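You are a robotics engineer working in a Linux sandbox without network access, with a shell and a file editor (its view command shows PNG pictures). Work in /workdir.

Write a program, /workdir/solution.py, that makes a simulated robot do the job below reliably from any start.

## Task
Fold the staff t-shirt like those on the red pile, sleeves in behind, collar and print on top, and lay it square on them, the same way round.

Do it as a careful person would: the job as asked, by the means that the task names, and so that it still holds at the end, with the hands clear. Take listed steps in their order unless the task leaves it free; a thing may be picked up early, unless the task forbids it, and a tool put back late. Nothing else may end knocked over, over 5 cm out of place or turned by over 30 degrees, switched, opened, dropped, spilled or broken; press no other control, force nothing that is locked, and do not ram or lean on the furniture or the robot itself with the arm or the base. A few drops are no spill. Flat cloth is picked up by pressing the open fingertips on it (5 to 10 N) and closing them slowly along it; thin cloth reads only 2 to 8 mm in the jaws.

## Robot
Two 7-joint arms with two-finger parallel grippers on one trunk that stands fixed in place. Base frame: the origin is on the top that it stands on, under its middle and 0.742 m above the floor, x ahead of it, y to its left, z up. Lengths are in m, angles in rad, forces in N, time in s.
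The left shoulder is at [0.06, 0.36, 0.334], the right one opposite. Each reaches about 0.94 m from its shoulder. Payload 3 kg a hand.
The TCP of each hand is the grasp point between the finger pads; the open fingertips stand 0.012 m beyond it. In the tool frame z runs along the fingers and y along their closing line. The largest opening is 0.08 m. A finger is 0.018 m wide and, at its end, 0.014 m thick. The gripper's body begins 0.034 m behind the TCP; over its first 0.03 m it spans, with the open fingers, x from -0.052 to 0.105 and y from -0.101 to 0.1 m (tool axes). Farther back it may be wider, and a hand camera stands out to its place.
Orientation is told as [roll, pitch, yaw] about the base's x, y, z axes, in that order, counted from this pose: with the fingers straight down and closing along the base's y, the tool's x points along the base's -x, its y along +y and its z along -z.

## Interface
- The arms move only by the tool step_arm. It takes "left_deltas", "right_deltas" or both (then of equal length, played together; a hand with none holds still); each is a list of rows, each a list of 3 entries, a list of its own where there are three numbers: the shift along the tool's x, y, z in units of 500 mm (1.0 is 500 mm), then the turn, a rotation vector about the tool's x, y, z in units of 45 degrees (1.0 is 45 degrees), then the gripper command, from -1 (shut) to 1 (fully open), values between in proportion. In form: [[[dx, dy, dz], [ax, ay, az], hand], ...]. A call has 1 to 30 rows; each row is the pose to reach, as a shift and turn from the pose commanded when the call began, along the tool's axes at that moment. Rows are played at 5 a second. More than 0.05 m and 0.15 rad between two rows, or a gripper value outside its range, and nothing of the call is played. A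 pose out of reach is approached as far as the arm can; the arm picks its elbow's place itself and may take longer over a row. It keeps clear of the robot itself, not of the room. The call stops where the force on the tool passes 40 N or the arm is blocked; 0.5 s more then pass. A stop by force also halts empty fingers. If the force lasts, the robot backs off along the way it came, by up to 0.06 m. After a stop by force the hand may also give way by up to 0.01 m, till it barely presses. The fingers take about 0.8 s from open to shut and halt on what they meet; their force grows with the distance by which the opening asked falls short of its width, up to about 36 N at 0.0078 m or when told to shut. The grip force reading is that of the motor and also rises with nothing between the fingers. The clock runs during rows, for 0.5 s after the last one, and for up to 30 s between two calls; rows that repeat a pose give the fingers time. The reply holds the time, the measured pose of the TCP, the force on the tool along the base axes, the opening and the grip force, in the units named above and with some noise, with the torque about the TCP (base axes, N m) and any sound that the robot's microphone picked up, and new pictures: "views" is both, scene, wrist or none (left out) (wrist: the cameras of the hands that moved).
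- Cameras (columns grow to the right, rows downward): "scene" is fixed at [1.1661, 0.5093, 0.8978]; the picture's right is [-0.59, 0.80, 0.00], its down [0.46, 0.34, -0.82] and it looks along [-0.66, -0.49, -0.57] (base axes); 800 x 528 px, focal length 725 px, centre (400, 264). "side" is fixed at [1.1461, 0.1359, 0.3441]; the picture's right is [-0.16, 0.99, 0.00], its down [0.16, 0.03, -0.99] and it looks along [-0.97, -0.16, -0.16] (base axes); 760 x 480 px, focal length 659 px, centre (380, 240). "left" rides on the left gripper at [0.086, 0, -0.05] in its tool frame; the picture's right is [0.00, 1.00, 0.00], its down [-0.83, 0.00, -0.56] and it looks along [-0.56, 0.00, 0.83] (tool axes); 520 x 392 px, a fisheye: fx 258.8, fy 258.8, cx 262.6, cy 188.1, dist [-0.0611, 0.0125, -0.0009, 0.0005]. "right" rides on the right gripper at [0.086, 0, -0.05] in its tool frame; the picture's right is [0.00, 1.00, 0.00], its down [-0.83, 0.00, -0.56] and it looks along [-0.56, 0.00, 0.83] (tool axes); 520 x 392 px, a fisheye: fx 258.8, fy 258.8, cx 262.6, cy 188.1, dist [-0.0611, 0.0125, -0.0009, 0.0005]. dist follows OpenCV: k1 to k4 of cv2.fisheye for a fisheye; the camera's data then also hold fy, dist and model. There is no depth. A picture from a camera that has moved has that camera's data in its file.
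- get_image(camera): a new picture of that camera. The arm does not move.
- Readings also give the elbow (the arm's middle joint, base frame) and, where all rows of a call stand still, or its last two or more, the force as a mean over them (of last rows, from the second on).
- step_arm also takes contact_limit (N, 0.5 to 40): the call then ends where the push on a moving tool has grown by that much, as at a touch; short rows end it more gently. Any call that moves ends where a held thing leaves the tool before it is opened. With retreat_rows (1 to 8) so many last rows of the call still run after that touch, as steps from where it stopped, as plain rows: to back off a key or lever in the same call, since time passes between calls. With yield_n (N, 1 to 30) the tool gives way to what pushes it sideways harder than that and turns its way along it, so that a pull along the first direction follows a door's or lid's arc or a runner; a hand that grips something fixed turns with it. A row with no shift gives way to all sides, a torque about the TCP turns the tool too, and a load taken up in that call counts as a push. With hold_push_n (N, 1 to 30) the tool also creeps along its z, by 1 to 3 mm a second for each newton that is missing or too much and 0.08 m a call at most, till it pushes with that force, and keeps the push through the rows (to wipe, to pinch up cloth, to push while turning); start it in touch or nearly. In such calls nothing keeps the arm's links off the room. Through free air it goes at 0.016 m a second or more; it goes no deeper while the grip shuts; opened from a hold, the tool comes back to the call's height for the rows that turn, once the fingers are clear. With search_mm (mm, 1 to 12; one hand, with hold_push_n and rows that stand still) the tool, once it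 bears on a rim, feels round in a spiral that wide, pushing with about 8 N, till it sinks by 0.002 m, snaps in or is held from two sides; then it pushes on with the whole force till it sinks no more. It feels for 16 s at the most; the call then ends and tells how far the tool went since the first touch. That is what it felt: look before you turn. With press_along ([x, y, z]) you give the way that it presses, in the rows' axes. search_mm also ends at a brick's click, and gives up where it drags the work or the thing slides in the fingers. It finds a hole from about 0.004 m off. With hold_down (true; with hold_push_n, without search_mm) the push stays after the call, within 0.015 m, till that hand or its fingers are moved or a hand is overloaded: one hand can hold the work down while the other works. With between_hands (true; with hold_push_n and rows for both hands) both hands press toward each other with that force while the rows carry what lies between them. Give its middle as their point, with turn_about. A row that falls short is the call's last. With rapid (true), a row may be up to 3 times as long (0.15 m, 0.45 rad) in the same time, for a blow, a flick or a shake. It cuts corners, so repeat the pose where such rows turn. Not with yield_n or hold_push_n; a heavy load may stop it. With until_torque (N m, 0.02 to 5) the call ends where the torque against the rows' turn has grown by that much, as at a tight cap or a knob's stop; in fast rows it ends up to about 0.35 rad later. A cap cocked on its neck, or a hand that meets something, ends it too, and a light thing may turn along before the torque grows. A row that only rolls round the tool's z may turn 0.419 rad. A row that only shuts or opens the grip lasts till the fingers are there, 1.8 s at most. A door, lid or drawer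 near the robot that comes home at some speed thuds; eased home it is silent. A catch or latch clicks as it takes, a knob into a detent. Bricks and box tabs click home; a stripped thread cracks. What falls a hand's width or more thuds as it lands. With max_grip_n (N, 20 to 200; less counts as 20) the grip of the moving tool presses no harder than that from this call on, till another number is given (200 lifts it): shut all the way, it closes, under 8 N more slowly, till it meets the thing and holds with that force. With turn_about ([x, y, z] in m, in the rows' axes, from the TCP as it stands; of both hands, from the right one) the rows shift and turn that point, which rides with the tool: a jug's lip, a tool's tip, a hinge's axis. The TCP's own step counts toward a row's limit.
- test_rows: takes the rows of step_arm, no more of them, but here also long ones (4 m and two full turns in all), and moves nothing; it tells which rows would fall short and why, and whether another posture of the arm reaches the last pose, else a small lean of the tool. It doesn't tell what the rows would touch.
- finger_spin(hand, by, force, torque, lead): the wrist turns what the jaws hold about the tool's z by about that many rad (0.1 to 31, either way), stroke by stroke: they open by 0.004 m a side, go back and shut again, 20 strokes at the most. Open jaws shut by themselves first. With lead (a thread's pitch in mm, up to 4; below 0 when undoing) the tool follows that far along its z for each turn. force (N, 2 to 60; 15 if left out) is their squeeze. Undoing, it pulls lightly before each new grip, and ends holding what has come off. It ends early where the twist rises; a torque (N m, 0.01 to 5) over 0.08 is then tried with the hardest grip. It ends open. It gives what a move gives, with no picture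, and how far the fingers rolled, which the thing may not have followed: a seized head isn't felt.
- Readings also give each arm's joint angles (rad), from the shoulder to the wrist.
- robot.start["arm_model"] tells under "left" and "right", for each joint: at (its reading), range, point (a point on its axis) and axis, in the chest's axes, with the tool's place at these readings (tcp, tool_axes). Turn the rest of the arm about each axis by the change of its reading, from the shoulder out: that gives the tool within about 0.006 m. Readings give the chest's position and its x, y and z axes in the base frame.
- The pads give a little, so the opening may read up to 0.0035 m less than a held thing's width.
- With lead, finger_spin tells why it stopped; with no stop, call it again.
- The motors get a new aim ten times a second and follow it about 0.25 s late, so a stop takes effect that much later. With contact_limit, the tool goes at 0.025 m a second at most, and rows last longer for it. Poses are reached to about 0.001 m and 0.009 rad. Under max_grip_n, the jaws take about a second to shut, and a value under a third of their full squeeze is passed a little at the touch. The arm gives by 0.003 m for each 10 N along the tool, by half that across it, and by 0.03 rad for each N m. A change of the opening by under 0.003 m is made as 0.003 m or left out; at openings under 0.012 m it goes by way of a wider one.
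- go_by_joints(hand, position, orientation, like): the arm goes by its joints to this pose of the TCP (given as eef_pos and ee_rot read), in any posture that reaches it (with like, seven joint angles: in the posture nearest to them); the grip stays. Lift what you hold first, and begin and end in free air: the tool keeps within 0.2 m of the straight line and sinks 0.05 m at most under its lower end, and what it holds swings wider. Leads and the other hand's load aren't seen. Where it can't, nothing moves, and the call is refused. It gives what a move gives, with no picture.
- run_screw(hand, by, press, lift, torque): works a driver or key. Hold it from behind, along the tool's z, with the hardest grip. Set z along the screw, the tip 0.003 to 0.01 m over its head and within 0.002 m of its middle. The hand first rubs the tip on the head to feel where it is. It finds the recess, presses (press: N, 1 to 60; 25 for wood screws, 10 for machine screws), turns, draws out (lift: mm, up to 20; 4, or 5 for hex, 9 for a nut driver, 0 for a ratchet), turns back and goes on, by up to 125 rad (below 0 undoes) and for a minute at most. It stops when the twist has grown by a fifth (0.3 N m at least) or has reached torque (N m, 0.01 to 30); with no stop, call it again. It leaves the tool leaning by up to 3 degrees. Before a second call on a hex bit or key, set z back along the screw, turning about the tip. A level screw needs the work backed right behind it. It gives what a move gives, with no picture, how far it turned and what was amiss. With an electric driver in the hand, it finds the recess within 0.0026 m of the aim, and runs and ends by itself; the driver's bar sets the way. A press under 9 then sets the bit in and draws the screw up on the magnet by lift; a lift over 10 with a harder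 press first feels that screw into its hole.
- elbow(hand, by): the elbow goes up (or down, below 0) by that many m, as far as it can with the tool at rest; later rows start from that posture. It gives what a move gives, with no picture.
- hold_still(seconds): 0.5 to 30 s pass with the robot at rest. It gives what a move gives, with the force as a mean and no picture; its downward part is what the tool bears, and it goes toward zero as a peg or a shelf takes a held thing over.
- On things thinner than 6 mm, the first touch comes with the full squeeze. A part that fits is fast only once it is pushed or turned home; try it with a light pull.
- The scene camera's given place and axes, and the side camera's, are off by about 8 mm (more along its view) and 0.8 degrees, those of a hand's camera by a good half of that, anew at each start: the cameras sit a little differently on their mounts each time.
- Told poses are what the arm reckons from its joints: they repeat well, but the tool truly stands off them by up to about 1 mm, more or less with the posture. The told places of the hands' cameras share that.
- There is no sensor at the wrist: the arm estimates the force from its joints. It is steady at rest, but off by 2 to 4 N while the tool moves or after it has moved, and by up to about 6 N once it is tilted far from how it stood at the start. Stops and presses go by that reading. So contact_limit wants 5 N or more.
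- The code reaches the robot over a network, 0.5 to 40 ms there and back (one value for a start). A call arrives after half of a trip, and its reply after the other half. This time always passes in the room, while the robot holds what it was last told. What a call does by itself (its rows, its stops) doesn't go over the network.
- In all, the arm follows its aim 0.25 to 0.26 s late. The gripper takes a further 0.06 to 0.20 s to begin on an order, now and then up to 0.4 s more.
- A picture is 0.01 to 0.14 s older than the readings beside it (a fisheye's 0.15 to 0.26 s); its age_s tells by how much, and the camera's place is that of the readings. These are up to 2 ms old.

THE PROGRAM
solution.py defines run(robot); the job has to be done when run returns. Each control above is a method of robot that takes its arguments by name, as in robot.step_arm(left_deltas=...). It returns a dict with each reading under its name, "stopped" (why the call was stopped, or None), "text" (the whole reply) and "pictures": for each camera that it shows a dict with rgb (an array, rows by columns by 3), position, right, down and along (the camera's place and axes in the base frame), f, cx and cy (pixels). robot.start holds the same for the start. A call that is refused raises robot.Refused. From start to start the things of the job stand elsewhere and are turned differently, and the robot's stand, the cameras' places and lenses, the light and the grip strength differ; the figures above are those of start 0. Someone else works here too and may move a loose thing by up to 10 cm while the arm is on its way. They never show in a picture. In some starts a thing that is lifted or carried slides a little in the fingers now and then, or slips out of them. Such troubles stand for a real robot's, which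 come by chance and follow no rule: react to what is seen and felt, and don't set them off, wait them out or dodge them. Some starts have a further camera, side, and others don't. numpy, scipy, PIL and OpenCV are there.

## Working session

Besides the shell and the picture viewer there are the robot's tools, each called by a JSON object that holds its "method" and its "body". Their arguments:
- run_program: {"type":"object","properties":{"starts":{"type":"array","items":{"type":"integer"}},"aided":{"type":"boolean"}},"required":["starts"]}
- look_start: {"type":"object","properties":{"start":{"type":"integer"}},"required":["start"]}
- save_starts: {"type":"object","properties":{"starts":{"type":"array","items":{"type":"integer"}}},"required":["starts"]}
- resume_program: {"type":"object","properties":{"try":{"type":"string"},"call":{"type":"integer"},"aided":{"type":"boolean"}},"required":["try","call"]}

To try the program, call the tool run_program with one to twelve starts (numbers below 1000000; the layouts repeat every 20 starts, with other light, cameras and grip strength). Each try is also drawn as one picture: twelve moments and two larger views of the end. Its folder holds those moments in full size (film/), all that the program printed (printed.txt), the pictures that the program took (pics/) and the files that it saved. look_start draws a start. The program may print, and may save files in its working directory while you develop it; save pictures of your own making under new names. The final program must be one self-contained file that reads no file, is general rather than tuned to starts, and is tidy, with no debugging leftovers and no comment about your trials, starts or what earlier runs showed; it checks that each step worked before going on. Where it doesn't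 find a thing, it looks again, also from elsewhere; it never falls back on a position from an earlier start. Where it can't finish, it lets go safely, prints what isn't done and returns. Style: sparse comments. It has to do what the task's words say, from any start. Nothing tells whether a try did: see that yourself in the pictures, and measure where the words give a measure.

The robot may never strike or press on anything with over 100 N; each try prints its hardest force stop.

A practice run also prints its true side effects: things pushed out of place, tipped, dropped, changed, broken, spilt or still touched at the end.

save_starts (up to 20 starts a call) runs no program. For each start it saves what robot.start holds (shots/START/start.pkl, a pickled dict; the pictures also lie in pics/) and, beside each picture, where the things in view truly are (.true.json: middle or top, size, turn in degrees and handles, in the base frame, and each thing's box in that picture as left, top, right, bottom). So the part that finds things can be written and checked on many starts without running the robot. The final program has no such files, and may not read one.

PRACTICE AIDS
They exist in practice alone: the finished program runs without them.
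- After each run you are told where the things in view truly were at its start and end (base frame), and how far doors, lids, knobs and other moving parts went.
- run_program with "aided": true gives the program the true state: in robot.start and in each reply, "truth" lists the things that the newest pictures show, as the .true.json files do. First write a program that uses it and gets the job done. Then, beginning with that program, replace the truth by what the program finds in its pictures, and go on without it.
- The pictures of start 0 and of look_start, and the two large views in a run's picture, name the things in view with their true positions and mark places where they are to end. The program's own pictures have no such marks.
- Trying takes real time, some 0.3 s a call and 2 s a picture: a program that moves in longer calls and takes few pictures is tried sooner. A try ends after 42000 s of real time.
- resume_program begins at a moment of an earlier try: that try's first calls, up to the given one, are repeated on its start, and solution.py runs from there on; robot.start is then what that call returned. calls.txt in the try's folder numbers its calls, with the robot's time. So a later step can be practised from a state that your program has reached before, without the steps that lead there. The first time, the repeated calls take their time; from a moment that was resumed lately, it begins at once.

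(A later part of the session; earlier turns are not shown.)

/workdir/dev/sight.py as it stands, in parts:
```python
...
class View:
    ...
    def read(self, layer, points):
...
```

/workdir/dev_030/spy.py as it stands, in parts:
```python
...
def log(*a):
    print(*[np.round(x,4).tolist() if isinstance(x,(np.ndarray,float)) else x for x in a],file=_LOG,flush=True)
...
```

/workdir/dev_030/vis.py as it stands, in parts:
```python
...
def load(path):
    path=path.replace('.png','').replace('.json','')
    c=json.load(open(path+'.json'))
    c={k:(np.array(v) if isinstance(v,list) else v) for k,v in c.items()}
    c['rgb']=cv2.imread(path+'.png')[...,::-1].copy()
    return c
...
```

```bash
cd /workdir && cat dev/sight.py; cat dev/res2.py; cat dev/resume.py; cat dev/fake.py
```

```text
CELL = 0.0025
CORNER = np.array([-0.2, -0.8, 0.0])
GRID = CORNER + CELL * np.stack(np.meshgrid(np.arange(500), np.arange(700), [0], indexing="ij"), -1)[:, :, 0]
PILE_HEIGHT = 0.04
PILE_SIZE = np.array([0.345, 0.27])
PILE_PRINT = 0.085
PRINT = 0.24
HORN = np.array([-0.016, 0.0775])


class Frame:
    """A place on the table with a direction: `a` runs from collar to fold, `l` to its left."""

    def __init__(self, origin, angle):
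        self.origin, self.angle = np.asarray(origin, float), angle
        self.a, self.l = toward(angle), toward(angle + np.pi / 2)

    def __call__(self, along=0.0, across=0.0, up=0.0):
        along, across, up = (np.asarray(v, float)[..., None] for v in (along, across, up))
        return self.origin + along * self.a + across * self.l + up * UP

    def local(self, p):
        return np.sum((p - self.origin) * self.a, -1), np.sum((p - self.origin) * self.l, -1)


def pile_gap(pile, p):
    along, across = pile.local(p)
    return np.maximum(abs(along) - PILE_SIZE[0] / 2, abs(across) - PILE_SIZE[1] / 2)


class View:
    """A hand camera's picture as layers that can be read at points of the room (NaN where unseen)."""

    def __init__(self, picture, trim=(0, 0, 0)):
        self.camera = picture
        self.axes = np.stack([picture[axis] for axis in ("right", "down", "along")], 1)
        self.position = picture["position"] + self.axes @ trim
        rgb = cv2.GaussianBlur(picture["rgb"].astype(np.float32), (0, 0), 0.6)
        plain = (rgb.min(2) > 40) & (rgb.max(2) < 240) & (rgb.min(2) > 0.65 * rgb.max(2))
        if plain.sum() > 500:
            rgb /= np.median(rgb[plain] / rgb[plain][:, 1:2], 0)
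        r, g, b = np.moveaxis(rgb, 2, 0)
        row, col = np.indices(r.shape)
        across = abs(col - picture["cx"])
        hidden = (row > 335) | ((row > 250) & (across > 60)) | (np.hypot(across, row - picture["cy"]) > 250)
        blind = np.where(hidden, np.nan, 0)
        self.ink = excess((g - b) / (r + 30) - 0.06) * np.clip(g / 70 - 1, 0, 1) + blind
        self.cloth = np.minimum(excess((r - g) / (r + 20) - 0.17) / 0.25 + self.ink / 0.1, 1)
        self.grey = np.log(g + 10) + blind

    def read(self, layer, points):
        c = self.camera
        x, y, z = np.moveaxis((points - self.position) @ self.axes, -1, 0)
        r = np.hypot(x, y) + 1e-9
        t = np.arctan2(r, z)
        scale = t * np.polyval([*c["dist"][::-1], 1], t * t) / r
        where = [c["fy"] * scale * y + c["cy"], c["f"] * scale * x + c["cx"]]
        return ndimage.map_coordinates(getattr(self, layer), where, order=1, cval=np.nan)


def common(views, layer, points, unseen=0):
    return np.nan_to_num(np.fmin.reduce([v.read(layer, points) for v in views]), nan=unseen)


def clearest(views, layer, points):
    """Each point as seen by the nearest camera that has it in view."""
    values = np.array([v.read(layer, points) for v in views])
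    distance = np.array([length(points - v.position) for v in views]) + 9 * np.isnan(values)
    return np.nan_to_num(np.take_along_axis(values, distance.argmin(0)[None], 0)[0])


def blur(field, size):
    return cv2.GaussianBlur(field.astype(np.float32), (0, 0), size / CELL)


def lookup(field, points):
    cells = np.moveaxis((points - CORNER)[..., :2] / CELL, -1, 0)
    return ndimage.map_coordinates(field, cells, order=1, mode="nearest")


def largest(mask):
    labels, count = ndimage.label(mask)
    return labels == np.argmax(np.bincount(labels.ravel())[1:]) + 1 if count else mask


def outline(mask):
    contours, _ = cv2.findContours(mask.astype(np.uint8), cv2.RETR_EXTERNAL, cv2.CHAIN_APPROX_NONE)
    cells = max(contours, key=len)[:, 0]
    return GRID[cells[:, 1], cells[:, 0]]


def run_out(cloth, starts, way, reach):
    """How far the cloth goes on from each start along a direction (NaN if it does not end within reach)."""
    steps = np.arange(0, reach, 0.001)
    bare = lookup(cloth, np.atleast_2d(starts)[:, None] + steps[:, None] * way) < 0.5
    return np.where(bare.any(1) & ~bare[:, 0], steps[bare.argmax(1)], np.nan)


def sides(cloth, frame, reach=0.21):
    """Distances from a folded shirt's axes to its left, right, fold and collar edges."""
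    along, across = np.linspace(-0.12, 0.14, 14), np.linspace(-0.11, 0.11, 12)
    return (along, across, *(run_out(cloth, frame(along), s * frame.l, reach - 0.04) for s in (1, -1)),
            *(run_out(cloth, frame(0, across), s * frame.a, reach) for s in (1, -1)))


def plan_view(views, height):
    return [clearest(views, layer, GRID + height * UP) for layer in ("cloth", "ink")]


def find_print(cloth, ink, near=None):
    within = near is None or length((GRID - near) * LEVEL) < 0.17
    yellow = blur(ink, 0.012) * (blur(cloth * (ink < 0.04), 0.04) > 0.15) * within
    emblem = largest(yellow > max(0.04, 0.55 * yellow.max()))
    return GRID[emblem].mean(0) if emblem.sum() * CELL ** 2 > 0.004 else None


def find_pile(views, table, near=None, fit=0.2):
    """The pile's frame from its print and outline, if that share of the outline fits."""
    cloth, ink = plan_view(views, table + PILE_HEIGHT)
    middle = find_print(cloth, ink, near)
    if middle is None:
        return None
    middle[2] = table
    angles = np.radians(np.arange(0, 360, 3.0))
    guesses = Frame((middle - 0.075 * toward(angles))[:, None], angles[:, None])
    along, across = (m.ravel() for m in np.meshgrid(np.linspace(-0.21, 0.21, 43), np.linspace(-0.17, 0.17, 35)))
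    weight = np.where((abs(along) < PILE_SIZE[0] / 2) & (abs(across) < PILE_SIZE[1] / 2), 2.0, -1.0)
    best = np.argmax(lookup(cloth, guesses(along, across)) @ weight)
    pile = Frame(guesses.origin[best, 0], angles[best])
    for _ in range(2):
        along, across, left, right, fold, collar = sides(cloth, pile)

        def misfit(q):
            return np.concatenate([left - q[1] - q[2] * along - PILE_SIZE[1] / 2,
                                   right + q[1] + q[2] * along - PILE_SIZE[1] / 2,
                                   fold - q[0] + q[2] * across - PILE_SIZE[0] / 2,
                                   collar + q[0] - q[2] * across - PILE_SIZE[0] / 2])

        q = least_squares(lambda q: np.nan_to_num(misfit(q)), np.zeros(3), loss="soft_l1", f_scale=0.004).x
        pile = Frame(pile(q[0], q[1]), pile.angle + q[2])
    log('fit',np.mean(abs(misfit(q)) < 0.015))  #dev
    return pile if np.mean(abs(misfit(q)) < 0.015) > fit else None


def find_brink(views, pile):
    """The table's front edge: a line at table height that several views show in the same place."""
    angles = pile.angle + np.radians(np.arange(-40, 40, 0.5))
    offsets, run = np.arange(0.15, 0.5, 0.003), np.arange(-0.2, 0.76, 0.008)
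    scores = []
    for angle in angles:
        points = Frame(pile.origin, angle)(offsets[:, None], run)
        contrast = []
        for v in views:
            grey = np.where((v.read("cloth", points) > 0.1) | (points[..., 0] < 0.17), np.nan, v.read("grey", points))
            jump = abs((grey[3:] - grey[:-3]).reshape(len(offsets) - 3, -1, 6).mean(2))
            contrast.append(np.minimum(np.nan_to_num(jump), 0.25).mean(1))
        scores.append(contrast)
    scores = np.array(scores)
    agreed = np.sort(ndimage.maximum_filter(scores, (3, 1, 5)), 1)[:, :-1].mean(1) + 0.2 * scores.mean(1)
    i, j = np.unravel_index(agreed.argmax(), agreed.shape)
    rest=agreed.copy(); rest[max(0,i-16):i+16,max(0,j-12):j+12]=0; log('brink',agreed.max(),rest.max())  #dev
    return Frame(pile.origin + (offsets[j] + 0.0045) * toward(angles[i]), angles[i])


def loose_cloth(views, pile, height=0.005):
    cloth = common(views, "cloth", GRID + (pile.origin[2] + height) * UP)
    mask = largest(blur((cloth > 0.5) & (pile_gap(pile, GRID) > 0.02), 0.004) > 0.5)
    return ndimage.binary_fill_holes(mask) if mask.sum() * CELL ** 2 > 0.015 else None


def tips(mask):
    """Points where the cloth's outline sticks out, each with its outward direction, the sharpest first."""
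    rim = outline(mask)
    around = lookup(blur(mask, 0.05), rim) + 0.3 * lookup(blur(mask, 0.02), rim)
    found = []
    for i in np.argsort(around):
        if all(length(rim[i] - p) > 0.08 for p, _ in found):
            near = GRID[mask][length(GRID[mask] - rim[i]) < 0.07]
            found.append((rim[i], unit(rim[i] - near.mean(0))))
    return found


def rim_and_horns(mask):
    """The outline, anticlockwise in even steps, and the indices of its sharp outward corners."""
    rim = ndimage.gaussian_filter1d(outline(mask), 1.0, axis=0, mode="wrap")
    if np.cross(rim, np.roll(rim, -1, 0))[:, 2].sum() < 0:
        rim = rim[::-1]
    run = np.cumsum(length(rim - np.roll(rim, 1, 0)))
    rim = np.stack([np.interp(np.arange(0, run[-1], CELL), run, c, period=run[-1]) for c in rim.T], 1)
    before, after = unit(rim - np.roll(rim, 7, 0)), unit(np.roll(rim, -7, 0) - rim)
    bend = np.arctan2(np.cross(before, after)[:, 2], np.sum(before * after, 1))
    return rim, np.flatnonzero((bend > 0.35) & (bend == ndimage.maximum_filter1d(bend, 15, mode="wrap")))


def find_collar(mask, expected):
    """The neck's frame and the shoulders' edges, left then right: two horns on the outline with a hollow between."""
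    rim, horns = rim_and_horns(mask)
    best, found = 2.5, None
    for i in horns:
        for j in horns[(abs((horns - i) % len(rim) * CELL - 0.17) < 0.06)]:
            neck = Frame((rim[i] + rim[j]) / 2, heading(rim[i] - rim[j]) - np.pi / 2)
            hollow = neck.local(np.roll(rim, -i, 0)[:(j - i) % len(rim)])[0]
            edges = [rim[(k + way * np.arange(70)) % len(rim)] for k, way in ((i, -1), (j, 1))]
            slopes = [np.arctan2(*neck.local(neck.origin + e[40] - e[0]) * np.array([1, s])) for e, s in zip(edges, (1, -1))]
            misfit = length([(length(rim[i] - rim[j]) - 0.155) / 0.025, np.log(max(hollow.mean(), 1e-4) / 0.013) / 0.55,
                             *((slope - 0.5) / 0.3 for slope in slopes), wrap(neck.angle - expected.angle) / 0.5,
                             length((neck.origin - expected.origin) * LEVEL) / 0.06])
            if misfit < best:
                best, found = misfit, (Frame(neck(0.016, 0, expected.origin[2]), neck.angle), edges)
    log('collar', best)  #dev
    return found


def find_hem(cloth, site):
    """Where the hem and the left seam of the shirt's lying end are on a site (NaN if unseen)."""
    span = np.linspace(-0.02, 0.02, 5)
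    hem = 0.14 - np.median(run_out(cloth, site(0.14, 0.14 + span), -site.a, 0.22))
    seam = 0.12 + np.median(run_out(cloth, site(np.nan_to_num(hem) + 0.05 + span, 0.12), site.l, 0.2))
    return np.array([hem, seam])


def lowest_corner(views, centre):
    """The lowest part of the hanging cloth and how it bulges sideways above that, from its outlines in several views."""
    span = np.arange(-0.17, 0.17, 0.005)
    points = centre + np.stack(np.meshgrid(span, span, np.arange(-0.11, 0.2, 0.005), indexing="ij"), -1)
    labels, _ = ndimage.label(np.all([v.read("cloth", points) > 0.4 for v in views], 0), np.ones((3, 3, 3)))
    solid = points[(np.bincount(labels.ravel()) > 150)[labels] & (labels > 0)]
    if not len(solid):
        return None, None
    bottom = solid[np.argsort(solid[:, 2])[3]]
    end = solid[(solid[:, 2] < bottom[2] + 0.03) & (length(solid - bottom) < 0.06)]
    corner = np.append(end.mean(0)[:2], bottom[2])
    above = solid[abs(solid[:, 2] - bottom[2] - 0.135) < 0.03]
    return corner, ((above if len(above) else solid).mean(0) - corner) * LEVEL
import sys; sys.path.insert(0,'/workdir/dev')
from state import *
run,s,var=sys.argv[1:4]; d,L,trim,pile=state(run,s)
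m=re.search(r'\ncrease (\[.*?\]) \S+ \[.*?\] (\S+)',L); g=eval(re.findall(r'\npinch (.*)',L[m.start():])[0])
sl=re.findall(r'\nslid \[.*?\] (\[.*?\])',L[:m.start()])
if sl: x=eval(sl[-1]); pile=Frame(pile(x[0],x[1]),pile.angle+np.radians(x[2]))
body=f'''
def run(robot):
    VAR.update({var}); job=Job(robot); log('VAR',{s},VAR)
    job.trim={{h:np.array(v) for h,v in { {h:v.tolist() for h,v in trim.items()} }.items()}}
    job.pile=Frame({pile.origin.tolist()},{pile.angle}); job.table=job.pile.origin[2]; job.folded=Frame({m[1]},{heading(np.subtract(g['left'][0],g['right'][0]))})
    job.lay_on_pile({float(m[2])/2-.006}); job.pat_edges()
    with suppress(Setback): job.check_pile()
'''
src=''.join(open(f'/workdir/dev/{n}.py').read() for n in('motion','sight','plan','job'))
open('/workdir/solution.py','w').write(src+body+open('/workdir/dev/spy.py').read())
print('call',int(re.findall(r'\n# (\d+) fold_shirt/lay_on_pile',L)[0])-1)
# resume.py run start 'VAR dict' 'code': builds a solution.py that restores the job's state and runs the code
import sys,subprocess; sys.path.insert(0,'/workdir/dev')
from state import *
run,s,var,code=sys.argv[1:5]; d,L,trim,pile=state(run,s)
ns=[int(n) for n in re.findall(r'# (\d+) look/photo',L)[:4]]
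b=find_brink([view(d,n,h,trim) for n,h in zip([ns[0]]+ns,('left','right','right','right','left'))],pile)
o,a=re.findall(r'\nspread (\[.*?\]) (\S+)',L)[0]
body=f'''
def run(robot):
    VAR.update({var}); job=Job(robot); A=job.arms
    job.trim={{h:np.array(v) for h,v in { {h:v.tolist() for h,v in trim.items()} }.items()}}
    job.pile=Frame({pile.origin.tolist()},{pile.angle}); job.table=job.pile.origin[2]; job.brink=Frame({b.origin.tolist()},{b.angle})
    r=Frame({o},np.radians({a})); site=Frame(r(.013,.005),r.angle-.33); half=halving_site(job.pile,job.brink)
    {code}
'''
open('/workdir/solution.py','w').write(''.join(open(f'/workdir/dev/{n}.py').read() for n in('motion','sight','plan','job'))+body+open('/workdir/dev/spy.py').read())
# kinematic dry run with a rough IK: catches exceptions, over-long rows, joint limits
import sys,pickle,json,os,glob,numpy as np,cv2
sys.path.insert(0,'/workdir/dev'); import vis
from scipy.spatial.transform import Rotation as Rot
from scipy.optimize import least_squares
R0=np.diag([-1.,1,-1])
def rod(a,t):
    K=np.array([[0,-a[2],a[1]],[a[2],0,-a[0]],[-a[1],a[0],0]]); return np.eye(3)+np.sin(t)*K+(1-np.cos(t))*K@K
def fk(m,q):
    R=np.eye(3);t=np.zeros(3);A=[];P=[]
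    for a,p,d in zip(m['axis'],m['point'],q-np.array(m['at'])):
        a=np.array(a)/np.linalg.norm(a);p=np.array(p)+[0,0,.334];A.append(R@a);P.append(R@p+t)
        r=rod(a,d); t=t+R@(p-r@p); R=R@r
    p=R@(np.array(m['tcp'])+[0,0,.334])+t;A=np.array(A);P=np.array(P)
    return p,R@np.array(m['tool_axes']).T,np.vstack([np.cross(A,p-P).T,A.T]),P
def ik(m,q,p,R):
    lo,hi=np.array(m['range']).T;lo[3]=.55;mid=(lo+hi)/2
    for i in range(25):
        a,b,J,_=fk(m,q);e=np.r_[p-a,Rot.from_matrix(R@b.T).as_rotvec()]
        u=(q-mid)/(hi-mid); W=np.diag(np.maximum(1-u**4,.01)); Ji=W@J.T@np.linalg.inv(J@W@J.T+2e-4*np.eye(6))
        dq=Ji@e+(np.eye(7)-Ji@J)@(-.05*u**5-.02*u*[0,0,1,0,0,0,0])*(i<8); q=np.clip(q+dq/max(1,abs(dq).max()/.2),lo,hi)
        if i>8 and np.linalg.norm(e)<1e-3: break
    return q,np.linalg.norm(e[:3]),np.linalg.norm(e[3:])
class Fake:
    class Refused(Exception): pass
    def __init__(s,n):
        s.start=pickle.load(open(f'/workdir/shots/{n}/start.pkl','rb')); s.start['truth']=json.load(open(f'/workdir/shots/{n}/pics/000_scene.true.json'))['things']
        s.st=dict(s.start); s.st.pop('truth'); s.st['pictures']={}; s.n=0; s.q={h:np.array(s.start[h+'_joint angles']) for h in('left','right')}; s.z=s.start['truth'][1]['foot_top_z'][0]-.02
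        s.src=[vis.load(glob.glob(f'/workdir/runs/00[89]_start{n}')[0]+'/c001_'+h) for h in('left','right')]
    def pose(s,h): return np.array(s.st[h+'_eef_pos']),Rot.from_euler('xyz',s.st[h+'_ee_rot']).as_matrix()@R0
    def pic(s,h):
        c=dict(s.start['pictures'][h]);p,R=s.pose(h);c['position']=p+R@solution.CAMERA_AT;c['right'],c['down'],c['along']=(R@solution.CAMERA_AXES).T
        v,u=np.indices((392,520));x,y=(u-c['cx'])/c['f'],(v-c['cy'])/c['fy'];td=np.hypot(x,y)+1e-9;t=td.copy()
        for i in range(6): t=td/np.polyval([*c['dist'][::-1],1],t*t)
        d=np.stack([np.sin(t)*x/td,np.sin(t)*y/td,np.cos(t)],-1)@np.array([c['right'],c['down'],c['along']])
        P=c['position']+d*((c['position'][2]-.01)/np.maximum(-d[...,2],1e-3))[...,None];src=s.src[1];uv=vis.project(src,P).astype('f')
        c['rgb']=cv2.remap(src['rgb'],uv[...,0],uv[...,1],1);return c
    def step_arm(s,rapid=False,**k):
        s.n+=1; s.st['pictures']={}; s.st['stopped']=None
        for h in('left','right'):
            rows=k.get(h+'_deltas')
            if not rows: continue
            assert len(rows)<=30; json.dumps(rows)
            p,R=s.pose(h)
            d=np.array([[0,0,0]]+[r[0] for r in rows])*.5; w=Rot.from_rotvec(np.array([[0,0,0]]+[r[1] for r in rows])*np.pi/4)
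            m=3 if rapid else 1
            assert np.linalg.norm(np.diff(d,axis=0),axis=1).max()<=.05*m and (w[:-1].inv()*w[1:]).magnitude().max()<=.15*m
            assert all(abs(r[2])<=1 for r in rows); bad=[]
            for i in range(1,len(d)):
                s.q[h],e,f=ik(s.start['arm_model'][h],s.q[h],p+R@d[i],R@w[i].as_matrix())
                if e>.005 or f>.03: bad.append((i,round(e,3),round(f,2),np.round(p+R@d[i],2).tolist(),np.round(s.q[h],1).tolist()))
            if bad: print('  IK',s.n,[f.name for f in __import__('traceback').extract_stack()][3:-4],h,len(bad),*map(str,max(bad,key=lambda b:b[1]+.1*b[2])))
            e=p+R@d[-1]
            if k.get('contact_limit') or k.get('hold_push_n'): e[2]=s.z+.016; s.st['stopped']='touch' if k.get('contact_limit') else None
            s.st[h+'_eef_pos']=list(e); s.st[h+'_ee_rot']=list(Rot.from_matrix(R@w[-1].as_matrix()@R0).as_euler('xyz')); n=len(rows)
            s.st[h+'_gripper_width']=max(.005,(rows[-1][2]+1)*.04); s.st[h+'_joint angles']=np.round(s.q[h],2).tolist()
            if k.get('views') in('both','wrist'): s.st['pictures'][h]=s.pic(h)
        s.st['time_s']+=n*.2+.5
        return dict(s.st)
    def get_image(s,camera): s.n+=1; return dict(s.st,pictures={camera:s.pic(camera) if camera in s.q else s.start['pictures'][camera]})
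    def hold_still(s,seconds): s.n+=1; return dict(s.st)
os.makedirs('/tmp/fk',exist_ok=True); os.chdir('/tmp/fk'); sys.path.insert(0,'/workdir')
import solution,time
if os.path.exists('/workdir/dev/patch.py'): exec(open('/workdir/dev/patch.py').read())
for n in sys.argv[1:]:
    t=time.time(); f=Fake(n); solution.run(f); print(n,round(f.st['time_s']),f.n,round(time.time()-t,1))
```

```bash
cd /workdir && ls runs/042; ls runs/042/*196* | head; cat runs/042/*196*/printed.txt | tail -80 | cut -c1-260
```

```text
ls: cannot access 'runs/042': No such file or directory
ls: cannot access 'runs/042/*196*': No such file or directory
cat: 'runs/042/*196*/printed.txt': No such file or directory
```

```bash
cd /workdir && ls runs | tail -14; d=runs/042_start196; cat $d/printed.txt | tail -20 | cut -c1-300; grep -n "lay_on_pile" $d/log.txt | head -2; awk '/lay_on_pile/{f=1} f' $d/log.txt | grep -v truth | cut -c1-420 | head -70
```

```text
040_start148
041_start361
042_start180
042_start181
042_start183
042_start185
042_start186
042_start187
042_start188
042_start190
042_start191
042_start193
042_start196
042_start198
Attempt 1: a pose was out of reach.
Attempt 2: a pose was out of reach.
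Attempt 3: a pose was out of reach.
Not done: the shirt does not lie neatly folded on the pile.
189:# 54 fold_shirt/lay_on_pile t 152.5 l[0.507, 0.017, 0.33] w0.0083 r[0.356, -0.192, 0.332] w0.007 ['scene']  
192:# 55 fold_shirt/lay_on_pile t 155.4 l[0.402, 0.013, 0.57] w0.0083 r[0.298, -0.222, 0.571] w0.007 ['scene', 'right', 'left']  
# 54 fold_shirt/lay_on_pile t 152.5 l[0.507, 0.017, 0.33] w0.0083 r[0.356, -0.192, 0.332] w0.007 ['scene']  
   state ([0.956, 0.077, -0.387, 1.988, 0.316, 1.143, -1.763], [0.9, -0.2, -0.9]) ([0.419, -0.382, 0.166, 2.428, -0.098, 1.492, -0.585], [-0.2, -0.5, -0.3]) real 114.2
# 55 fold_shirt/lay_on_pile t 155.4 l[0.402, 0.013, 0.57] w0.0083 r[0.298, -0.222, 0.571] w0.007 ['scene', 'right', 'left']  
   state ([1.072, -0.223, -0.328, 1.716, 0.183, 1.604, -1.213], [0.4, 1.0, 0.6]) ([0.511, -0.569, 0.122, 1.969, -0.182, 2.1, -0.841], [-0.5, 1.4, -1.1]) real 86.1
# 56 follow_pile/photograph t 156.3 r[0.299, -0.223, 0.571] w0.007 ['scene', 'right']  
   state ([1.07, -0.222, -0.33, 1.714, 0.183, 1.604, -1.216], [0.8, 1.0, 0.1]) ([0.511, -0.567, 0.122, 1.969, -0.182, 2.1, -0.841], [-0.4, 0.4, -0.6]) real 22.7
fit 0.8846
follow (array([-0.0055, -0.0044]), np.float64(2.336739747504254))
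# 57 fold_shirt/lay_on_pile t 157.9 l[0.476, -0.019, 0.57] w0.0083 r[0.372, -0.254, 0.571] w0.007   
   state ([1.016, 0.054, -0.394, 1.412, 0.283, 1.676, -1.319], [0.6, 0.8, -0.7]) ([0.475, -0.44, 0.031, 1.881, -0.278, 2.033, -0.965], [-1.2, -0.2, -0.8]) real 38.5
# 58 fold_shirt/lay_on_pile t 159.8 l[0.538, -0.046, 0.539] w0.0083 r[0.418, -0.274, 0.542] w0.007   
   state ([0.929, 0.29, -0.403, 1.189, 0.37, 1.696, -1.384], [0.9, -0.5, 0.7]) ([0.45, -0.375, -0.021, 1.908, -0.316, 1.922, -1.018], [-0.9, 1.0, -0.7]) real 47.0
# 59 fold_shirt/lay_on_pile t 163.5 l[0.769, -0.145, 0.307] w0.008 r[0.636, -0.369, 0.311] w0.007 ['scene', 'right', 'left']  
   state ([0.805, 0.855, -0.312, 1.108, 0.623, 0.599, -1.702], [-0.4, -0.2, -0.1]) ([0.29, 0.225, -0.202, 1.829, -0.347, 1.319, -1.173], [-1.0, 0.8, 0.2]) real 109.6
# 60 fold_shirt/lay_on_pile t 167.9 l[0.515, -0.036, 0.066] w0.008 r[0.413, -0.274, 0.067] w0.0072 ['scene', 'right', 'left']  
   state ([0.888, 0.599, -0.091, 1.979, 2.349, 0.119, -3.459], [0.6, 0.2, 2.9]) ([0.492, 0.192, -0.087, 2.674, -1.117, 0.684, 0.049], [0.0, 0.8, -1.2]) real 165.4
# 61 lay_on_pile/set_jaws t 169.1 l[0.515, -0.036, 0.066] w0.035 r[0.413, -0.274, 0.067] w0.0351   
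   state ([0.888, 0.599, -0.089, 1.979, 2.347, 0.119, -3.457], [0.7, 0.2, 2.7]) ([0.492, 0.192, -0.087, 2.674, -1.117, 0.684, 0.049], [-0.6, 0.9, -1.7]) real 41.1
# 62 fold_shirt/lay_on_pile t 170.4 l[0.488, -0.002, 0.121] w0.035 r[0.4, -0.235, 0.125] w0.0351   
   state ([1.038, 0.389, -0.234, 2.194, 2.215, 0.138, -3.297], [1.2, 0.5, 1.1]) ([0.553, 0.01, -0.002, 2.698, -0.883, 0.824, -0.094], [-0.7, -0.5, -2.3]) real 32.7
# 63 pat_edges/look t 172.9 l[0.488, -0.003, 0.164] w0.035 r[0.4, -0.235, 0.181] w0.0351   ['left hand out of reach, approached as far as the arm can: row 2 (row 2: joint 6, 7 at its end (1 is at the shoulder); short by 0.015 m and 0.087 rad)']
   state ([-0.007, 0.644, 0.953, 1.911, 2.208, -0.571, -3.637], [-0.6, 2.0, -0.7]) ([0.543, -0.213, -0.106, 2.73, -0.408, 0.801, -0.634], [-0.6, -0.2, -0.7]) real 2.4
# 64 pat_edges/look t 173.6 l[0.488, -0.002, 0.165] w0.035 r[0.4, -0.234, 0.197] w0.0351   ['left hand out of reach, approached as far as the arm can: row 1 (row 1: joint 6, 7 at its end (1 is at the shoulder); short by 0.023 m and 0.122 rad)']
   state ([-0.01, 0.642, 0.956, 1.913, 2.211, -0.572, -3.641], [0.6, 0.7, 0.3]) ([0.553, -0.269, -0.143, 2.733, -0.312, 0.815, -0.74], [-0.5, -0.9, -1.0]) real 0.6
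# 65 pat_edges/look t 174.3 l[0.487, -0.002, 0.164] w0.035 r[0.401, -0.234, 0.204] w0.0351   ['left hand out of reach, approached as far as the arm can: row 1 (row 1: joint 6, 7 at its end (1 is at the shoulder); short by 0.023 m and 0.122 rad)']
   state ([-0.01, 0.637, 0.956, 1.918, 2.211, -0.569, -3.636], [1.1, 1.1, 1.7]) ([0.56, -0.286, -0.159, 2.726, -0.272, 0.833, -0.778], [0.3, -0.9, -1.5]) real 0.6
# 66 pat_edges/look t 175.0 l[0.486, -0.002, 0.166] w0.035 r[0.401, -0.234, 0.208] w0.0351   ['left hand out of reach, approached as far as the arm can: row 1 (row 1: joint 6, 7 at its end (1 is at the shoulder); short by 0.023 m and 0.122 rad)']
   state ([-0.007, 0.639, 0.958, 1.913, 2.215, -0.583, -3.632], [1.9, 0.6, 1.8]) ([0.562, -0.302, -0.168, 2.726, -0.253, 0.84, -0.801], [-1.2, 0.0, -0.7]) real 0.6
# 67 pat_edges/look t 175.8 l[0.485, -0.002, 0.166] w0.035 r[0.401, -0.234, 0.211] w0.0351   ['left hand out of reach, approached as far as the arm can: row 1 (row 1: joint 6, 7 at its end (1 is at the shoulder); short by 0.045 m and 0.244 rad)']
   state ([0.003, 0.634, 0.951, 1.916, 2.208, -0.583, -3.622], [1.6, -1.0, 1.8]) ([0.565, -0.312, -0.178, 2.728, -0.232, 0.841, -0.822], [-1.4, -0.1, -0.8]) real 0.6
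# 68 pat_edges/look t 176.5 l[0.485, -0.001, 0.167] w0.035 r[0.401, -0.233, 0.226] w0.0351   ['left hand out of reach, approached as far as the arm can: row 1 (row 1: joint 6, 7 at its end (1 is at the shoulder); short by 0.036 m and 0.192 rad)']
   state ([-0.002, 0.628, 0.953, 1.92, 2.21, -0.581, -3.622], [0.3, -1.5, 1.3]) ([0.616, -0.361, -0.257, 2.723, -0.168, 0.867, -0.892], [-1.1, -0.6, 0.6]) real 0.6
# 69 pat_edges/look t 177.2 l[0.483, -0.001, 0.168] w0.035 r[0.401, -0.234, 0.233] w0.0351   ['left hand out of reach, approached as far as the arm can: row 1 (row 1: joint 6, 7 at its end (1 is at the shoulder); short by 0.036 m and 0.192 rad)']
   state ([0.017, 0.611, 0.929, 1.918, 2.246, -0.571, -3.646], [0.6, -0.9, 1.6]) ([0.623, -0.379, -0.278, 2.714, -0.131, 0.892, -0.932], [-1.5, 0.7, 0.4]) real 0.6
# 70 look/photograph t 178.2 l[0.483, -0.002, 0.168] w0.035 r[0.401, -0.234, 0.233] w0.0351 ['scene', 'right', 'left']  ['left hand out of reach, approached as far as the arm can: row 1 (row 1: joint 6, 7 at its end (1 is at the shoulder); short by 0.035 m and 0.192 rad)']
   state ([0.016, 0.613, 0.929, 1.918, 2.246, -0.571, -3.646], [0.7, -1.1, 1.6]) ([0.623, -0.377, -0.278, 2.714, -0.131, 0.89, -0.93], [-1.5, 0.7, 0.4]) real 2.2
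# 71 look/photograph t 178.9 l[0.482, -0.0, 0.169] w0.035 r[0.401, -0.234, 0.233] w0.0351 ['scene', 'right', 'left']  ['left hand out of reach, approached as far as the arm can: row 1 (row 1: joint 6, 7 at its end (1 is at the shoulder); short by 0.036 m and 0.192 rad)']
   state ([0.017, 0.606, 0.925, 1.923, 2.248, -0.569, -3.636], [0.6, 0.5, 2.2]) ([0.623, -0.379, -0.278, 2.714, -0.131, 0.89, -0.93], [-1.6, 0.7, 0.5]) real 2.1
# 72 look/photograph t 179.7 l[0.481, -0.0, 0.169] w0.035 r[0.401, -0.234, 0.233] w0.0351 ['scene', 'right', 'left']  ['left hand out of reach, approached as far as the arm can: row 1 (row 1: joint 6, 7 at its end (1 is at the shoulder); short by 0.035 m and 0.192 rad)']
   state ([0.024, 0.604, 0.923, 1.925, 2.244, -0.574, -3.629], [-1.0, 0.2, 1.8]) ([0.623, -0.377, -0.278, 2.714, -0.131, 0.89, -0.93], [-1.5, 0.6, 0.4]) real 2.1
# 73 look/photograph t 180.5 l[0.479, -0.0, 0.17] w0.035 r[0.401, -0.234, 0.233] w0.0351 ['scene', 'right', 'left']  ['left hand out of reach, approached as far as the arm can: row 1 (row 1: joint 6, 7 at its end (1 is at the shoulder); short by 0.035 m and 0.192 rad)']
   state ([0.023, 0.599, 0.925, 1.929, 2.246, -0.574, -3.629], [-0.3, -0.6, 2.3]) ([0.623, -0.377, -0.278, 2.714, -0.131, 0.89, -0.93], [-1.5, 0.7, 0.5]) real 2.2
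# 74 look/photograph t 181.3 l[0.48, -0.0, 0.171] w0.035 r[0.401, -0.234, 0.233] w0.0351 ['scene', 'right', 'left']  ['left hand out of reach, approached as far as the arm can: row 1 (row 1: joint 6, 7 at its end (1 is at the shoulder); short by 0.035 m and 0.192 rad)']
   state ([0.021, 0.599, 0.929, 1.929, 2.248, -0.576, -3.63], [-0.1, -0.2, 2.2]) ([0.623, -0.379, -0.278, 2.714, -0.131, 0.89, -0.93], [-1.5, 0.7, 0.4]) real 2.0
# 75 look/photograph t 182.1 l[0.479, 0.001, 0.171] w0.035 r[0.401, -0.234, 0.233] w0.0351 ['scene', 'right', 'left']  ['left hand out of reach, approached as far as the arm can: row 1 (row 1: joint 6, 7 at its end (1 is at the shoulder); short by 0.034 m and 0.192 rad)']
   state ([0.024, 0.592, 0.923, 1.934, 2.248, -0.574, -3.616], [0.5, -1.2, 0.4]) ([0.623, -0.379, -0.278, 2.714, -0.131, 0.89, -0.93], [-1.5, 0.8, 0.5]) real 2.1
# 76 look/photograph t 182.8 l[0.478, 0.001, 0.172] w0.035 r[0.401, -0.234, 0.233] w0.0351 ['scene', 'right', 'left']  ['left hand out of reach, approached as far as the arm can: row 1 (row 1: joint 6, 7 at its end (1 is at the shoulder); short by 0.034 m and 0.192 rad)']
   state ([0.045, 0.579, 0.895, 1.923, 2.292, -0.574, -3.655], [0.3, -0.6, 1.6]) ([0.623, -0.379, -0.278, 2.714, -0.131, 0.89, -0.93], [-1.5, 0.8, 0.5]) real 2.1
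SETBACK 0 a pose was out of reach
# 77 regroup/set_jaws t 184.0 l[0.478, 0.001, 0.172] w0.0795 r[0.401, -0.234, 0.233] w0.0798   
   state ([0.044, 0.581, 0.895, 1.923, 2.29, -0.574, -3.655], [0.3, -0.8, 1.5]) ([0.623, -0.379, -0.278, 2.714, -0.131, 0.89, -0.93], [-1.5, 0.8, 0.4]) real 0.8
# 78 pinch_folded/look t 184.9 l[0.477, 0.0, 0.172] w0.0795 r[0.401, -0.234, 0.233] w0.0798   ['left hand out of reach, approached as far as the arm can: row 1 (row 1: joint 6, 7 at its end (1 is at the shoulder); short by 0.033 m and 0.192 rad)']
   state ([0.047, 0.579, 0.895, 1.923, 2.29, -0.572, -3.651], [-0.8, -1.1, 0.6]) ([0.623, -0.379, -0.278, 2.714, -0.131, 0.89, -0.93], [-1.4, 0.7, 0.4]) real 0.7
# 79 pinch_folded/look t 185.7 l[0.476, 0.001, 0.173] w0.0795 r[0.401, -0.234, 0.233] w0.0798   ['left hand out of reach, approached as far as the arm can: row 1 (row 1: joint 6, 7 at its end (1 is at the shoulder); short by 0.034 m and 0.192 rad)']
   state ([0.054, 0.571, 0.89, 1.93, 2.285, -0.572, -3.641], [-0.9, 0.2, 0.5]) ([0.623, -0.379, -0.278, 2.714, -0.131, 0.89, -0.93], [-1.5, 0.7, 0.4]) real 0.6
# 80 pinch_folded/look t 186.4 l[0.475, 0.002, 0.172] w0.0795 r[0.401, -0.234, 0.233] w0.0798   ['left hand out of reach, approached as far as the arm can: row 1 (row 1: joint 6, 7 at its end (1 is at the shoulder); short by 0.033 m and 0.192 rad)']
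   state ([0.059, 0.564, 0.885, 1.937, 2.283, -0.569, -3.627], [-1.3, -0.1, -0.4]) ([0.623, -0.379, -0.278, 2.714, -0.131, 0.89, -0.93], [-1.5, 0.6, 0.4]) real 0.6
# 81 pinch_folded/look t 187.1 l[0.475, 0.002, 0.174] w0.0795 r[0.401, -0.234, 0.233] w0.0798   ['left hand out of reach, approached as far as the arm can: row 1 (row 1: joint 6, 7 at its end (1 is at the shoulder); short by 0.033 m and 0.192 rad)']
   state ([0.058, 0.564, 0.887, 1.937, 2.285, -0.571, -3.629], [-1.8, 0.1, -0.2]) ([0.623, -0.379, -0.278, 2.714, -0.131, 0.89, -0.93], [-1.5, 0.7, 0.5]) real 0.6
# 82 pinch_folded/look t 187.9 l[0.474, 0.002, 0.173] w0.0795 r[0.401, -0.234, 0.233] w0.0798   ['left hand out of reach, approached as far as the arm can: row 1 (row 1: joint 6, 7 at its end (1 is at the shoulder); short by 0.033 m and 0.192 rad)']
   state ([0.058, 0.56, 0.888, 1.943, 2.285, -0.569, -3.625], [-1.7, -0.6, -0.3]) ([0.623, -0.379, -0.278, 2.714, -0.131, 0.89, -0.93], [-1.5, 0.7, 0.4]) real 0.6
# 83 pinch_folded/look t 188.6 l[0.473, 0.003, 0.175] w0.0795 r[0.401, -0.234, 0.233] w0.0798   ['left hand out of reach, approached as far as the arm can: row 1 (row 1: joint 6, 7 at its end (1 is at the shoulder); short by 0.033 m and 0.192 rad)']
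   state ([0.052, 0.557, 0.892, 1.946, 2.288, -0.569, -3.627], [-1.2, 0.1, -0.2]) ([0.623, -0.379, -0.278, 2.714, -0.131, 0.89, -0.93], [-1.5, 0.7, 0.4]) real 0.6
# 84 pinch_folded/look t 189.3 l[0.473, 0.002, 0.174] w0.0795 r[0.401, -0.234, 0.233] w0.0798   ['left hand out of reach, approached as far as the arm can: row 1 (row 1: joint 6, 7 at its end (1 is at the shoulder); short by 0.032 m and 0.192 rad)']
   state ([0.052, 0.565, 0.895, 1.936, 2.29, -0.583, -3.634], [0.8, 0.9, -0.5]) ([0.623, -0.379, -0.278, 2.714, -0.131, 0.89, -0.93], [-1.4, 0.8, 0.5]) real 0.6
SETBACK 1 a pose was out of reach
# 85 regroup/set_jaws t 190.1 l[0.473, 0.003, 0.175] w0.0795 r[0.401, -0.234, 0.233] w0.0798   
   state ([0.052, 0.565, 0.895, 1.936, 2.29, -0.583, -3.634], [0.7, 0.9, -0.5]) ([0.623, -0.379, -0.278, 2.714, -0.131, 0.89, -0.93], [-1.5, 0.7, 0.4]) real 0.5
# 86 let_go/look t 191.0 l[0.472, 0.002, 0.175] w0.0795 r[0.401, -0.234, 0.233] w0.0798   ['left hand out of reach, approached as far as the arm can: row 1 (row 1: joint 6, 7 at its end (1 is at the shoulder); short by 0.032 m and 0.192 rad)']
   state ([0.059, 0.559, 0.89, 1.943, 2.288, -0.579, -3.618], [0.5, 1.2, 1.4]) ([0.623, -0.379, -0.278, 2.714, -0.131, 0.89, -0.93], [-1.5, 0.8, 0.5]) real 0.7
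```

```bash
cd /workdir && python3 - <<'E'
import pickle,numpy as np
s=pickle.load(open('shots/5/start.pkl','rb'))
for h in ('left','right'):
    m=s['arm_model'][h]
    print(h,m['range'],m['at'])
E
cat dev/jq.py; cat dev/jl.py
```

```text
left [[-2.86234, 2.86234], [-1.72788, 1.72788], [-2.86234, 2.86234], [0.10472, 3.03687], [-2.86234, 2.86234], [-0.57596, 3.12414], [-3.64774, 2.07694]] [0.52081, 0.355, 0.18082, 1.57289, -0.06667, 1.21981, 0.71401]
right [[-2.86234, 2.86234], [-1.72788, 1.72788], [-2.86234, 2.86234], [0.10472, 3.03687], [-2.86234, 2.86234], [-0.57596, 3.12414], [-3.64774, 2.07694]] [0.085, -0.82589, -0.41434, 2.81661, -0.33353, 1.1287, -0.05742]
# jq.py run hand fnregex starts : joint angles after matching calls
import sys,re,numpy as np
run,h,fn=sys.argv[1:4]
for s in sys.argv[4:]:
    print('==',s); cur=None
    for l in open(f'runs/{run}_start{s}/log.txt'):
        m=re.match(r'# (\d+) (\S+)',l)
        if m: cur=l if re.search(fn,m[2]) else None
        elif cur and l.startswith('   state'):
            q=eval(re.findall(r'\((\[.*?\]),',l)[h=='r']); p=re.search(h+r'(\[.*?\]) w',cur)
            print(cur.split()[1],cur.split()[2][-12:],p and p[1],np.round(q,2).tolist())
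import sys,re,ast; sys.path.insert(0,'dev')
from vis import *
exec(''.join(open(f'dev/{n}.py').read() for n in('motion','sight','plan')))
src=open('dev/fake.py').read(); exec(src[src.index('def rod'):src.index('def ik')])
for s in sys.argv[3:]:
  M=pickle.load(open(f'shots/{int(s)%20}/start.pkl','rb'))['arm_model']; print('==',s)
  for l in open(f'runs/{sys.argv[1]}_start{s}/log.txt'):
    if l.startswith('# '): cur=l.split()[1:3]
    elif l.startswith('   state') and re.search(sys.argv[2],cur[1]):
        q=[np.array(eval(x)) for x in re.findall(r'\((\[.*?\])',l)]; out=[]; sp=[]; mo=[]
        for h,qq in zip(HANDS,q):
            p,R,J,P=fk(M[h],qq); y,t=yaw_and_tilt(R); L,_=limbs(h,p,R); mo.append(L.copy())
            out.append(f"{h[0]} q{np.round(qq,1).tolist()} y{y:.1f} t{np.round(t[:2],1).tolist()} de{length(P[3]-L[10]):.2f}")
            L[7:11]=[L[7]+f*(P[3]-L[7]) for f in(0,.33,.66,1)]; L[11]=(P[3]+SHOULDER[h])/2; sp.append(L)
        g=[length(a[0][:,None]-a[1])-LIMB_RADII[:,None]-LIMB_RADII for a in(sp,mo)]
        print(cur[0],cur[1][-12:],*out,'gap %.3f %.3f'%(g[0].min(),g[1].min()),*np.unravel_index(g[0].argmin(),g[0].shape))
```

```bash
cd /workdir && python3 - <<'E'
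import glob,re,numpy as np
for d in sorted(glob.glob('runs/042_*')+glob.glob('runs/037_*')+glob.glob('runs/036_*'),key=lambda d:int(d.split('start')[1])%20):
    L=open(d+'/log.txt').read().split('\n')
    for i,l in enumerate(L):
        if 'lay_on_pile/set_jaws' in l:
            q=[np.round(eval(x),2).tolist() for x in re.findall(r'\((\[.*?\]),',L[i+1])]
            print(d[5:],int(d.split('start')[1])%20,re.findall(r'[lr](\[.*?\])',l),q[0],q[1]); break
E
grep -h "^pinch" runs/042_start196/log.txt | tail -1; grep -c go_by runs/042_*/log.txt | head -3; grep -h "raise_elbows" runs/042_*/log.txt | cut -c1-250 | head -20
```

```text
042_start180 0 ['[0.545, -0.082, 0.065]', '[0.306, -0.15, 0.064]'] [0.12, 0.84, 0.53, 1.79, 0.69, 0.71, -2.92] [0.59, 0.19, 0.21, 2.65, -0.48, 0.79, 0.74]
036_start340 0 ['[0.543, -0.082, 0.065]', '[0.309, -0.152, 0.067]'] [0.36, 0.79, 0.24, 1.72, 0.94, 0.91, -3.02] [0.73, 0.19, 0.07, 2.64, -0.41, 0.82, 0.87]
042_start181 1 ['[0.523, -0.104, 0.074]', '[0.284, -0.066, 0.075]'] [-0.03, 1.0, 0.78, 1.67, 0.15, 0.87, -2.88] [0.47, 0.27, 0.56, 2.53, -0.71, 0.91, 1.58]
036_start361 1 ['[0.51, -0.208, 0.064]', '[0.273, -0.223, 0.062]'] [0.43, 1.03, 0.41, 1.39, 0.74, 0.96, -2.93] [0.45, 0.12, 0.11, 2.78, -0.01, 0.81, 0.52]
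036_start142 2 ['[0.516, -0.082, 0.062]', '[0.398, -0.308, 0.064]'] [0.08, 0.83, 0.75, 2.15, 0.5, -0.27, -2.09] [0.42, 0.2, -0.06, 2.68, -1.02, 0.78, 0.21]
042_start183 3 ['[0.5, -0.053, 0.072]', '[0.261, -0.048, 0.071]'] [-0.17, 0.92, 0.82, 1.9, 0.22, 0.78, -2.86] [0.66, 0.28, 0.41, 2.5, -0.51, 0.89, 1.32]
036_start303 3 ['[0.503, -0.055, 0.074]', '[0.259, -0.048, 0.073]'] [-0.13, 0.9, 0.78, 1.88, 0.26, 0.8, -2.89] [0.91, 0.25, 0.18, 2.5, -0.42, 0.87, 1.48]
036_start144 4 ['[0.497, -0.139, 0.066]', '[0.354, -0.339, 0.067]'] [-0.17, 1.22, 1.06, 2.09, 0.32, -0.32, -2.35] [0.42, 0.18, -0.09, 2.72, -0.75, 0.89, 0.05]
042_start185 5 ['[0.514, -0.114, 0.065]', '[0.37, -0.329, 0.064]'] [0.2, 0.87, 0.78, 1.86, 1.52, -0.16, -3.14] [0.92, 0.19, -0.6, 2.74, -0.68, 0.7, -0.26]
042_start186 6 ['[0.507, -0.02, 0.065]', '[0.268, -0.072, 0.067]'] [0.18, 0.77, 0.36, 1.8, 0.61, 1.08, -2.86] [0.27, 0.44, 0.73, 2.41, -0.55, 1.13, 1.03]
037_start166 6 ['[0.508, -0.02, 0.071]', '[0.27, -0.07, 0.072]'] [0.1, 0.69, 0.46, 1.96, 0.71, 0.83, -3.02] [0.69, 0.26, 0.32, 2.52, -0.39, 0.9, 1.14]
036_start326 6 ['[0.477, 0.076, 0.07]', '[0.251, 0.026, 0.069]'] [-0.07, 0.55, 0.46, 2.2, 0.75, 0.84, -3.18] [0.6, 0.48, 0.59, 2.25, -0.58, 1.07, 1.41]
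042_start187 7 ['[0.495, -0.165, 0.066]', '[0.418, -0.399, 0.069]'] [1.2, 0.75, -0.34, 2.0, -0.15, -0.07, -0.74] [0.57, 0.16, -0.62, 2.76, -0.61, 0.38, -0.93]
036_start147 7 ['[0.498, -0.161, 0.07]', '[0.418, -0.404, 0.072]'] [1.22, 0.74, -0.34, 2.0, 0.0, -0.08, -0.88] [0.57, 0.16, -0.6, 2.73, -0.69, 0.46, -0.63]
042_start188 8 ['[0.554, -0.184, 0.066]', '[0.309, -0.181, 0.068]'] [0.27, 1.13, 0.56, 1.29, 0.48, 1.0, -2.89] [0.28, 0.12, 0.36, 2.74, -0.2, 0.68, 0.62]
036_start148 8 ['[0.559, -0.185, 0.063]', '[0.314, -0.181, 0.062]'] [0.3, 1.21, 0.55, 1.13, 0.48, 1.14, -2.86] [0.32, 0.15, 0.3, 2.73, -0.21, 0.67, 0.84]
037_start169 9 ['[0.524, -0.121, 0.07]', '[0.283, -0.087, 0.07]'] [-0.07, 1.08, 0.84, 1.68, 0.17, 0.78, -2.91] [0.79, 0.18, 0.18, 2.65, -0.58, 0.7, 1.64]
042_start190 10 ['[0.521, -0.113, 0.062]', '[0.37, -0.308, 0.063]'] [-0.08, 1.1, 1.0, 2.06, 0.57, -0.4, -2.56] [0.44, 0.2, -0.05, 2.69, -0.8, 0.84, -0.03]
042_start191 11 ['[0.504, -0.012, 0.071]', '[0.275, -0.071, 0.07]'] [-0.37, 0.92, 0.92, 2.05, 0.13, 0.62, -2.63] [0.43, 0.28, 0.56, 2.53, -0.52, 0.89, 0.97]
037_start171 11 ['[0.503, -0.011, 0.069]', '[0.28, -0.067, 0.068]'] [-0.27, 0.84, 0.82, 2.04, 0.33, 0.65, -2.77] [0.38, 0.32, 0.61, 2.51, -0.63, 0.91, 1.29]
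037_start172 12 ['[0.557, 0.005, 0.063]', '[0.446, -0.225, 0.064]'] [0.37, 0.61, 0.22, 2.24, -0.08, -0.16, -1.42] [0.52, 0.26, -0.05, 2.57, -1.18, 0.65, 0.43]
042_start193 13 ['[0.509, -0.068, 0.067]', '[0.275, -0.097, 0.067]'] [0.47, 0.77, 0.08, 1.75, 1.02, 1.14, -3.19] [0.5, 0.25, 0.44, 2.57, -0.44, 0.88, 0.98]
036_start333 13 ['[0.515, -0.065, 0.072]', '[0.275, -0.096, 0.071]'] [0.44, 0.71, 0.14, 1.82, 1.0, 0.98, -3.21] [1.92, 0.33, -0.87, 2.6, 0.03, 0.8, 0.86]
037_start174 14 ['[0.521, -0.084, 0.065]', '[0.386, -0.289, 0.068]'] [-0.1, 1.09, 1.07, 2.03, 0.98, -0.48, -2.9] [0.63, 0.16, -0.24, 2.72, -0.82, 0.69, 0.14]
036_start314 14 ['[0.48, -0.081, 0.071]', '[0.23, -0.133, 0.072]'] [-0.35, 1.11, 1.03, 2.04, -0.31, 0.47, -2.29] [0.83, 0.19, 0.25, 2.66, -0.47, 0.97, 1.3]
036_start155 15 ['[0.415, 0.035, 0.066]', '[0.198, -0.076, 0.066]'] [0.14, 0.42, 0.46, 2.39, 1.15, 0.57, -3.18] [0.89, 0.23, 0.31, 2.59, -0.37, 0.92, 1.06]
042_start196 16 ['[0.515, -0.036, 0.066]', '[0.413, -0.274, 0.067]'] [0.89, 0.6, -0.09, 1.98, 2.35, 0.12, -3.46] [0.49, 0.19, -0.09, 2.67, -1.12, 0.68, 0.05]
037_start177 17 ['[0.517, -0.117, 0.064]', '[0.403, -0.334, 0.067]'] [-0.04, 1.12, 1.02, 2.04, 0.67, -0.51, -2.51] [1.02, 0.23, -0.74, 2.72, -0.82, 0.6, -0.04]
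042_start198 18 ['[0.54, -0.099, 0.061]', '[0.367, -0.261, 0.062]'] [0.46, 0.73, 0.23, 1.85, 1.33, 0.6, -2.94] [0.02, 0.23, 0.48, 2.68, -0.97, 0.89, 0.4]
036_start158 18 ['[0.538, -0.096, 0.067]', '[0.358, -0.264, 0.068]'] [0.02, 0.87, 0.79, 1.96, 0.96, 0.11, -2.86] [0.1, 0.15, 0.36, 2.72, -0.78, 0.79, 0.41]
037_start179 19 ['[0.516, -0.034, 0.07]', '[0.268, -0.034, 0.069]'] [-0.37, 1.03, 0.97, 1.98, -0.14, 0.62, -2.65] [1.78, 0.4, -0.62, 2.42, -0.15, 0.91, 1.27]
pinch {'right': ([0.245, -0.11, -0.007], 0.95, 0.0, 0.28, 0.0), 'left': ([0.392, 0.095, -0.007], 4.09, 0.0, -0.12, 0.0)}
runs/042_start180/log.txt:0
runs/042_start181/log.txt:0
runs/042_start183/log.txt:0
# 8 pinch/raise_elbows t 26.2 l[0.522, 0.061, 0.145] w0.0801   ['left hand out of reach, approached as far as the arm can: row 1']
# 21 spread/raise_elbows t 59.1 r[0.098, -0.114, 0.652] w0.0031   ['right hand out of reach, approached as far as the arm can: row 1']
# 32 look/raise_elbows t 83.1 r[0.355, -0.689, 0.359] w0.0801   ['right hand out of reach, approached as far as the arm can: row 1']
# 37 pinch/raise_elbows t 92.6 r[0.237, 0.108, 0.14] w0.0801   ['right hand out of reach, approached as far as the arm can: row 1']
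# 43 halve/raise_elbows t 109.0 l[0.151, 0.098, 0.662] w0.0036   ['left hand out of reach, approached as far as the arm can: row 1']
# 62 lay_on_pile/raise_elbows t 160.0 r[0.296, -0.108, 0.567] w0.007   ['right hand out of reach, approached as far as the arm can: row 1']
# 20 spread/raise_elbows t 54.2 l[0.265, 0.507, 0.311] w0.0045   ['left hand out of reach, approached as far as the arm can: row 1']
# 21 spread/raise_elbows t 55.4 r[0.099, -0.114, 0.663] w0.0026   ['right hand out of reach, approached as far as the arm can: row 1']
# 26 look/raise_elbows t 70.7 r[0.344, 0.2, 0.417] w0.08   
# 31 look/raise_elbows t 82.9 r[0.36, -0.69, 0.36] w0.08   ['right hand out of reach, approached as far as the arm can: row 1']
# 36 pinch/raise_elbows t 96.5 r[0.232, 0.103, 0.152] w0.08   
# 42 halve/raise_elbows t 113.1 r[0.231, -0.111, 0.673] w0.0038   ['right hand out of reach, approached as far as the arm can: row 1']
# 49 look/raise_elbows t 130.6 r[0.359, -0.689, 0.362] w0.0798   ['right hand out of reach, approached as far as the arm can: row 1']
# 51 pinch/raise_elbows t 136.0 r[0.318, 0.19, 0.151] w0.0798   ['right hand out of reach, approached as far as the arm can: row 1']
# 69 look/raise_elbows t 189.4 r[0.356, -0.689, 0.362] w0.0795   ['right hand out of reach, approached as far as the arm can: row 1']
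# 20 spread/raise_elbows t 54.2 l[0.276, 0.527, 0.309] w0.0042   ['left hand out of reach, approached as far as the arm can: row 1']
# 21 spread/raise_elbows t 55.3 r[0.109, -0.094, 0.66] w0.0031   ['right hand out of reach, approached as far as the arm can: row 1']
# 26 look/raise_elbows t 71.0 r[0.345, 0.203, 0.417] w0.0801   
# 31 look/raise_elbows t 82.0 r[0.36, -0.69, 0.36] w0.0801   ['right hand out of reach, approached as far as the arm can: row 1']
# 36 pinch/raise_elbows t 91.6 r[0.248, 0.112, 0.146] w0.0801   ['right hand out of reach, approached as far as the arm can: row 1']
```

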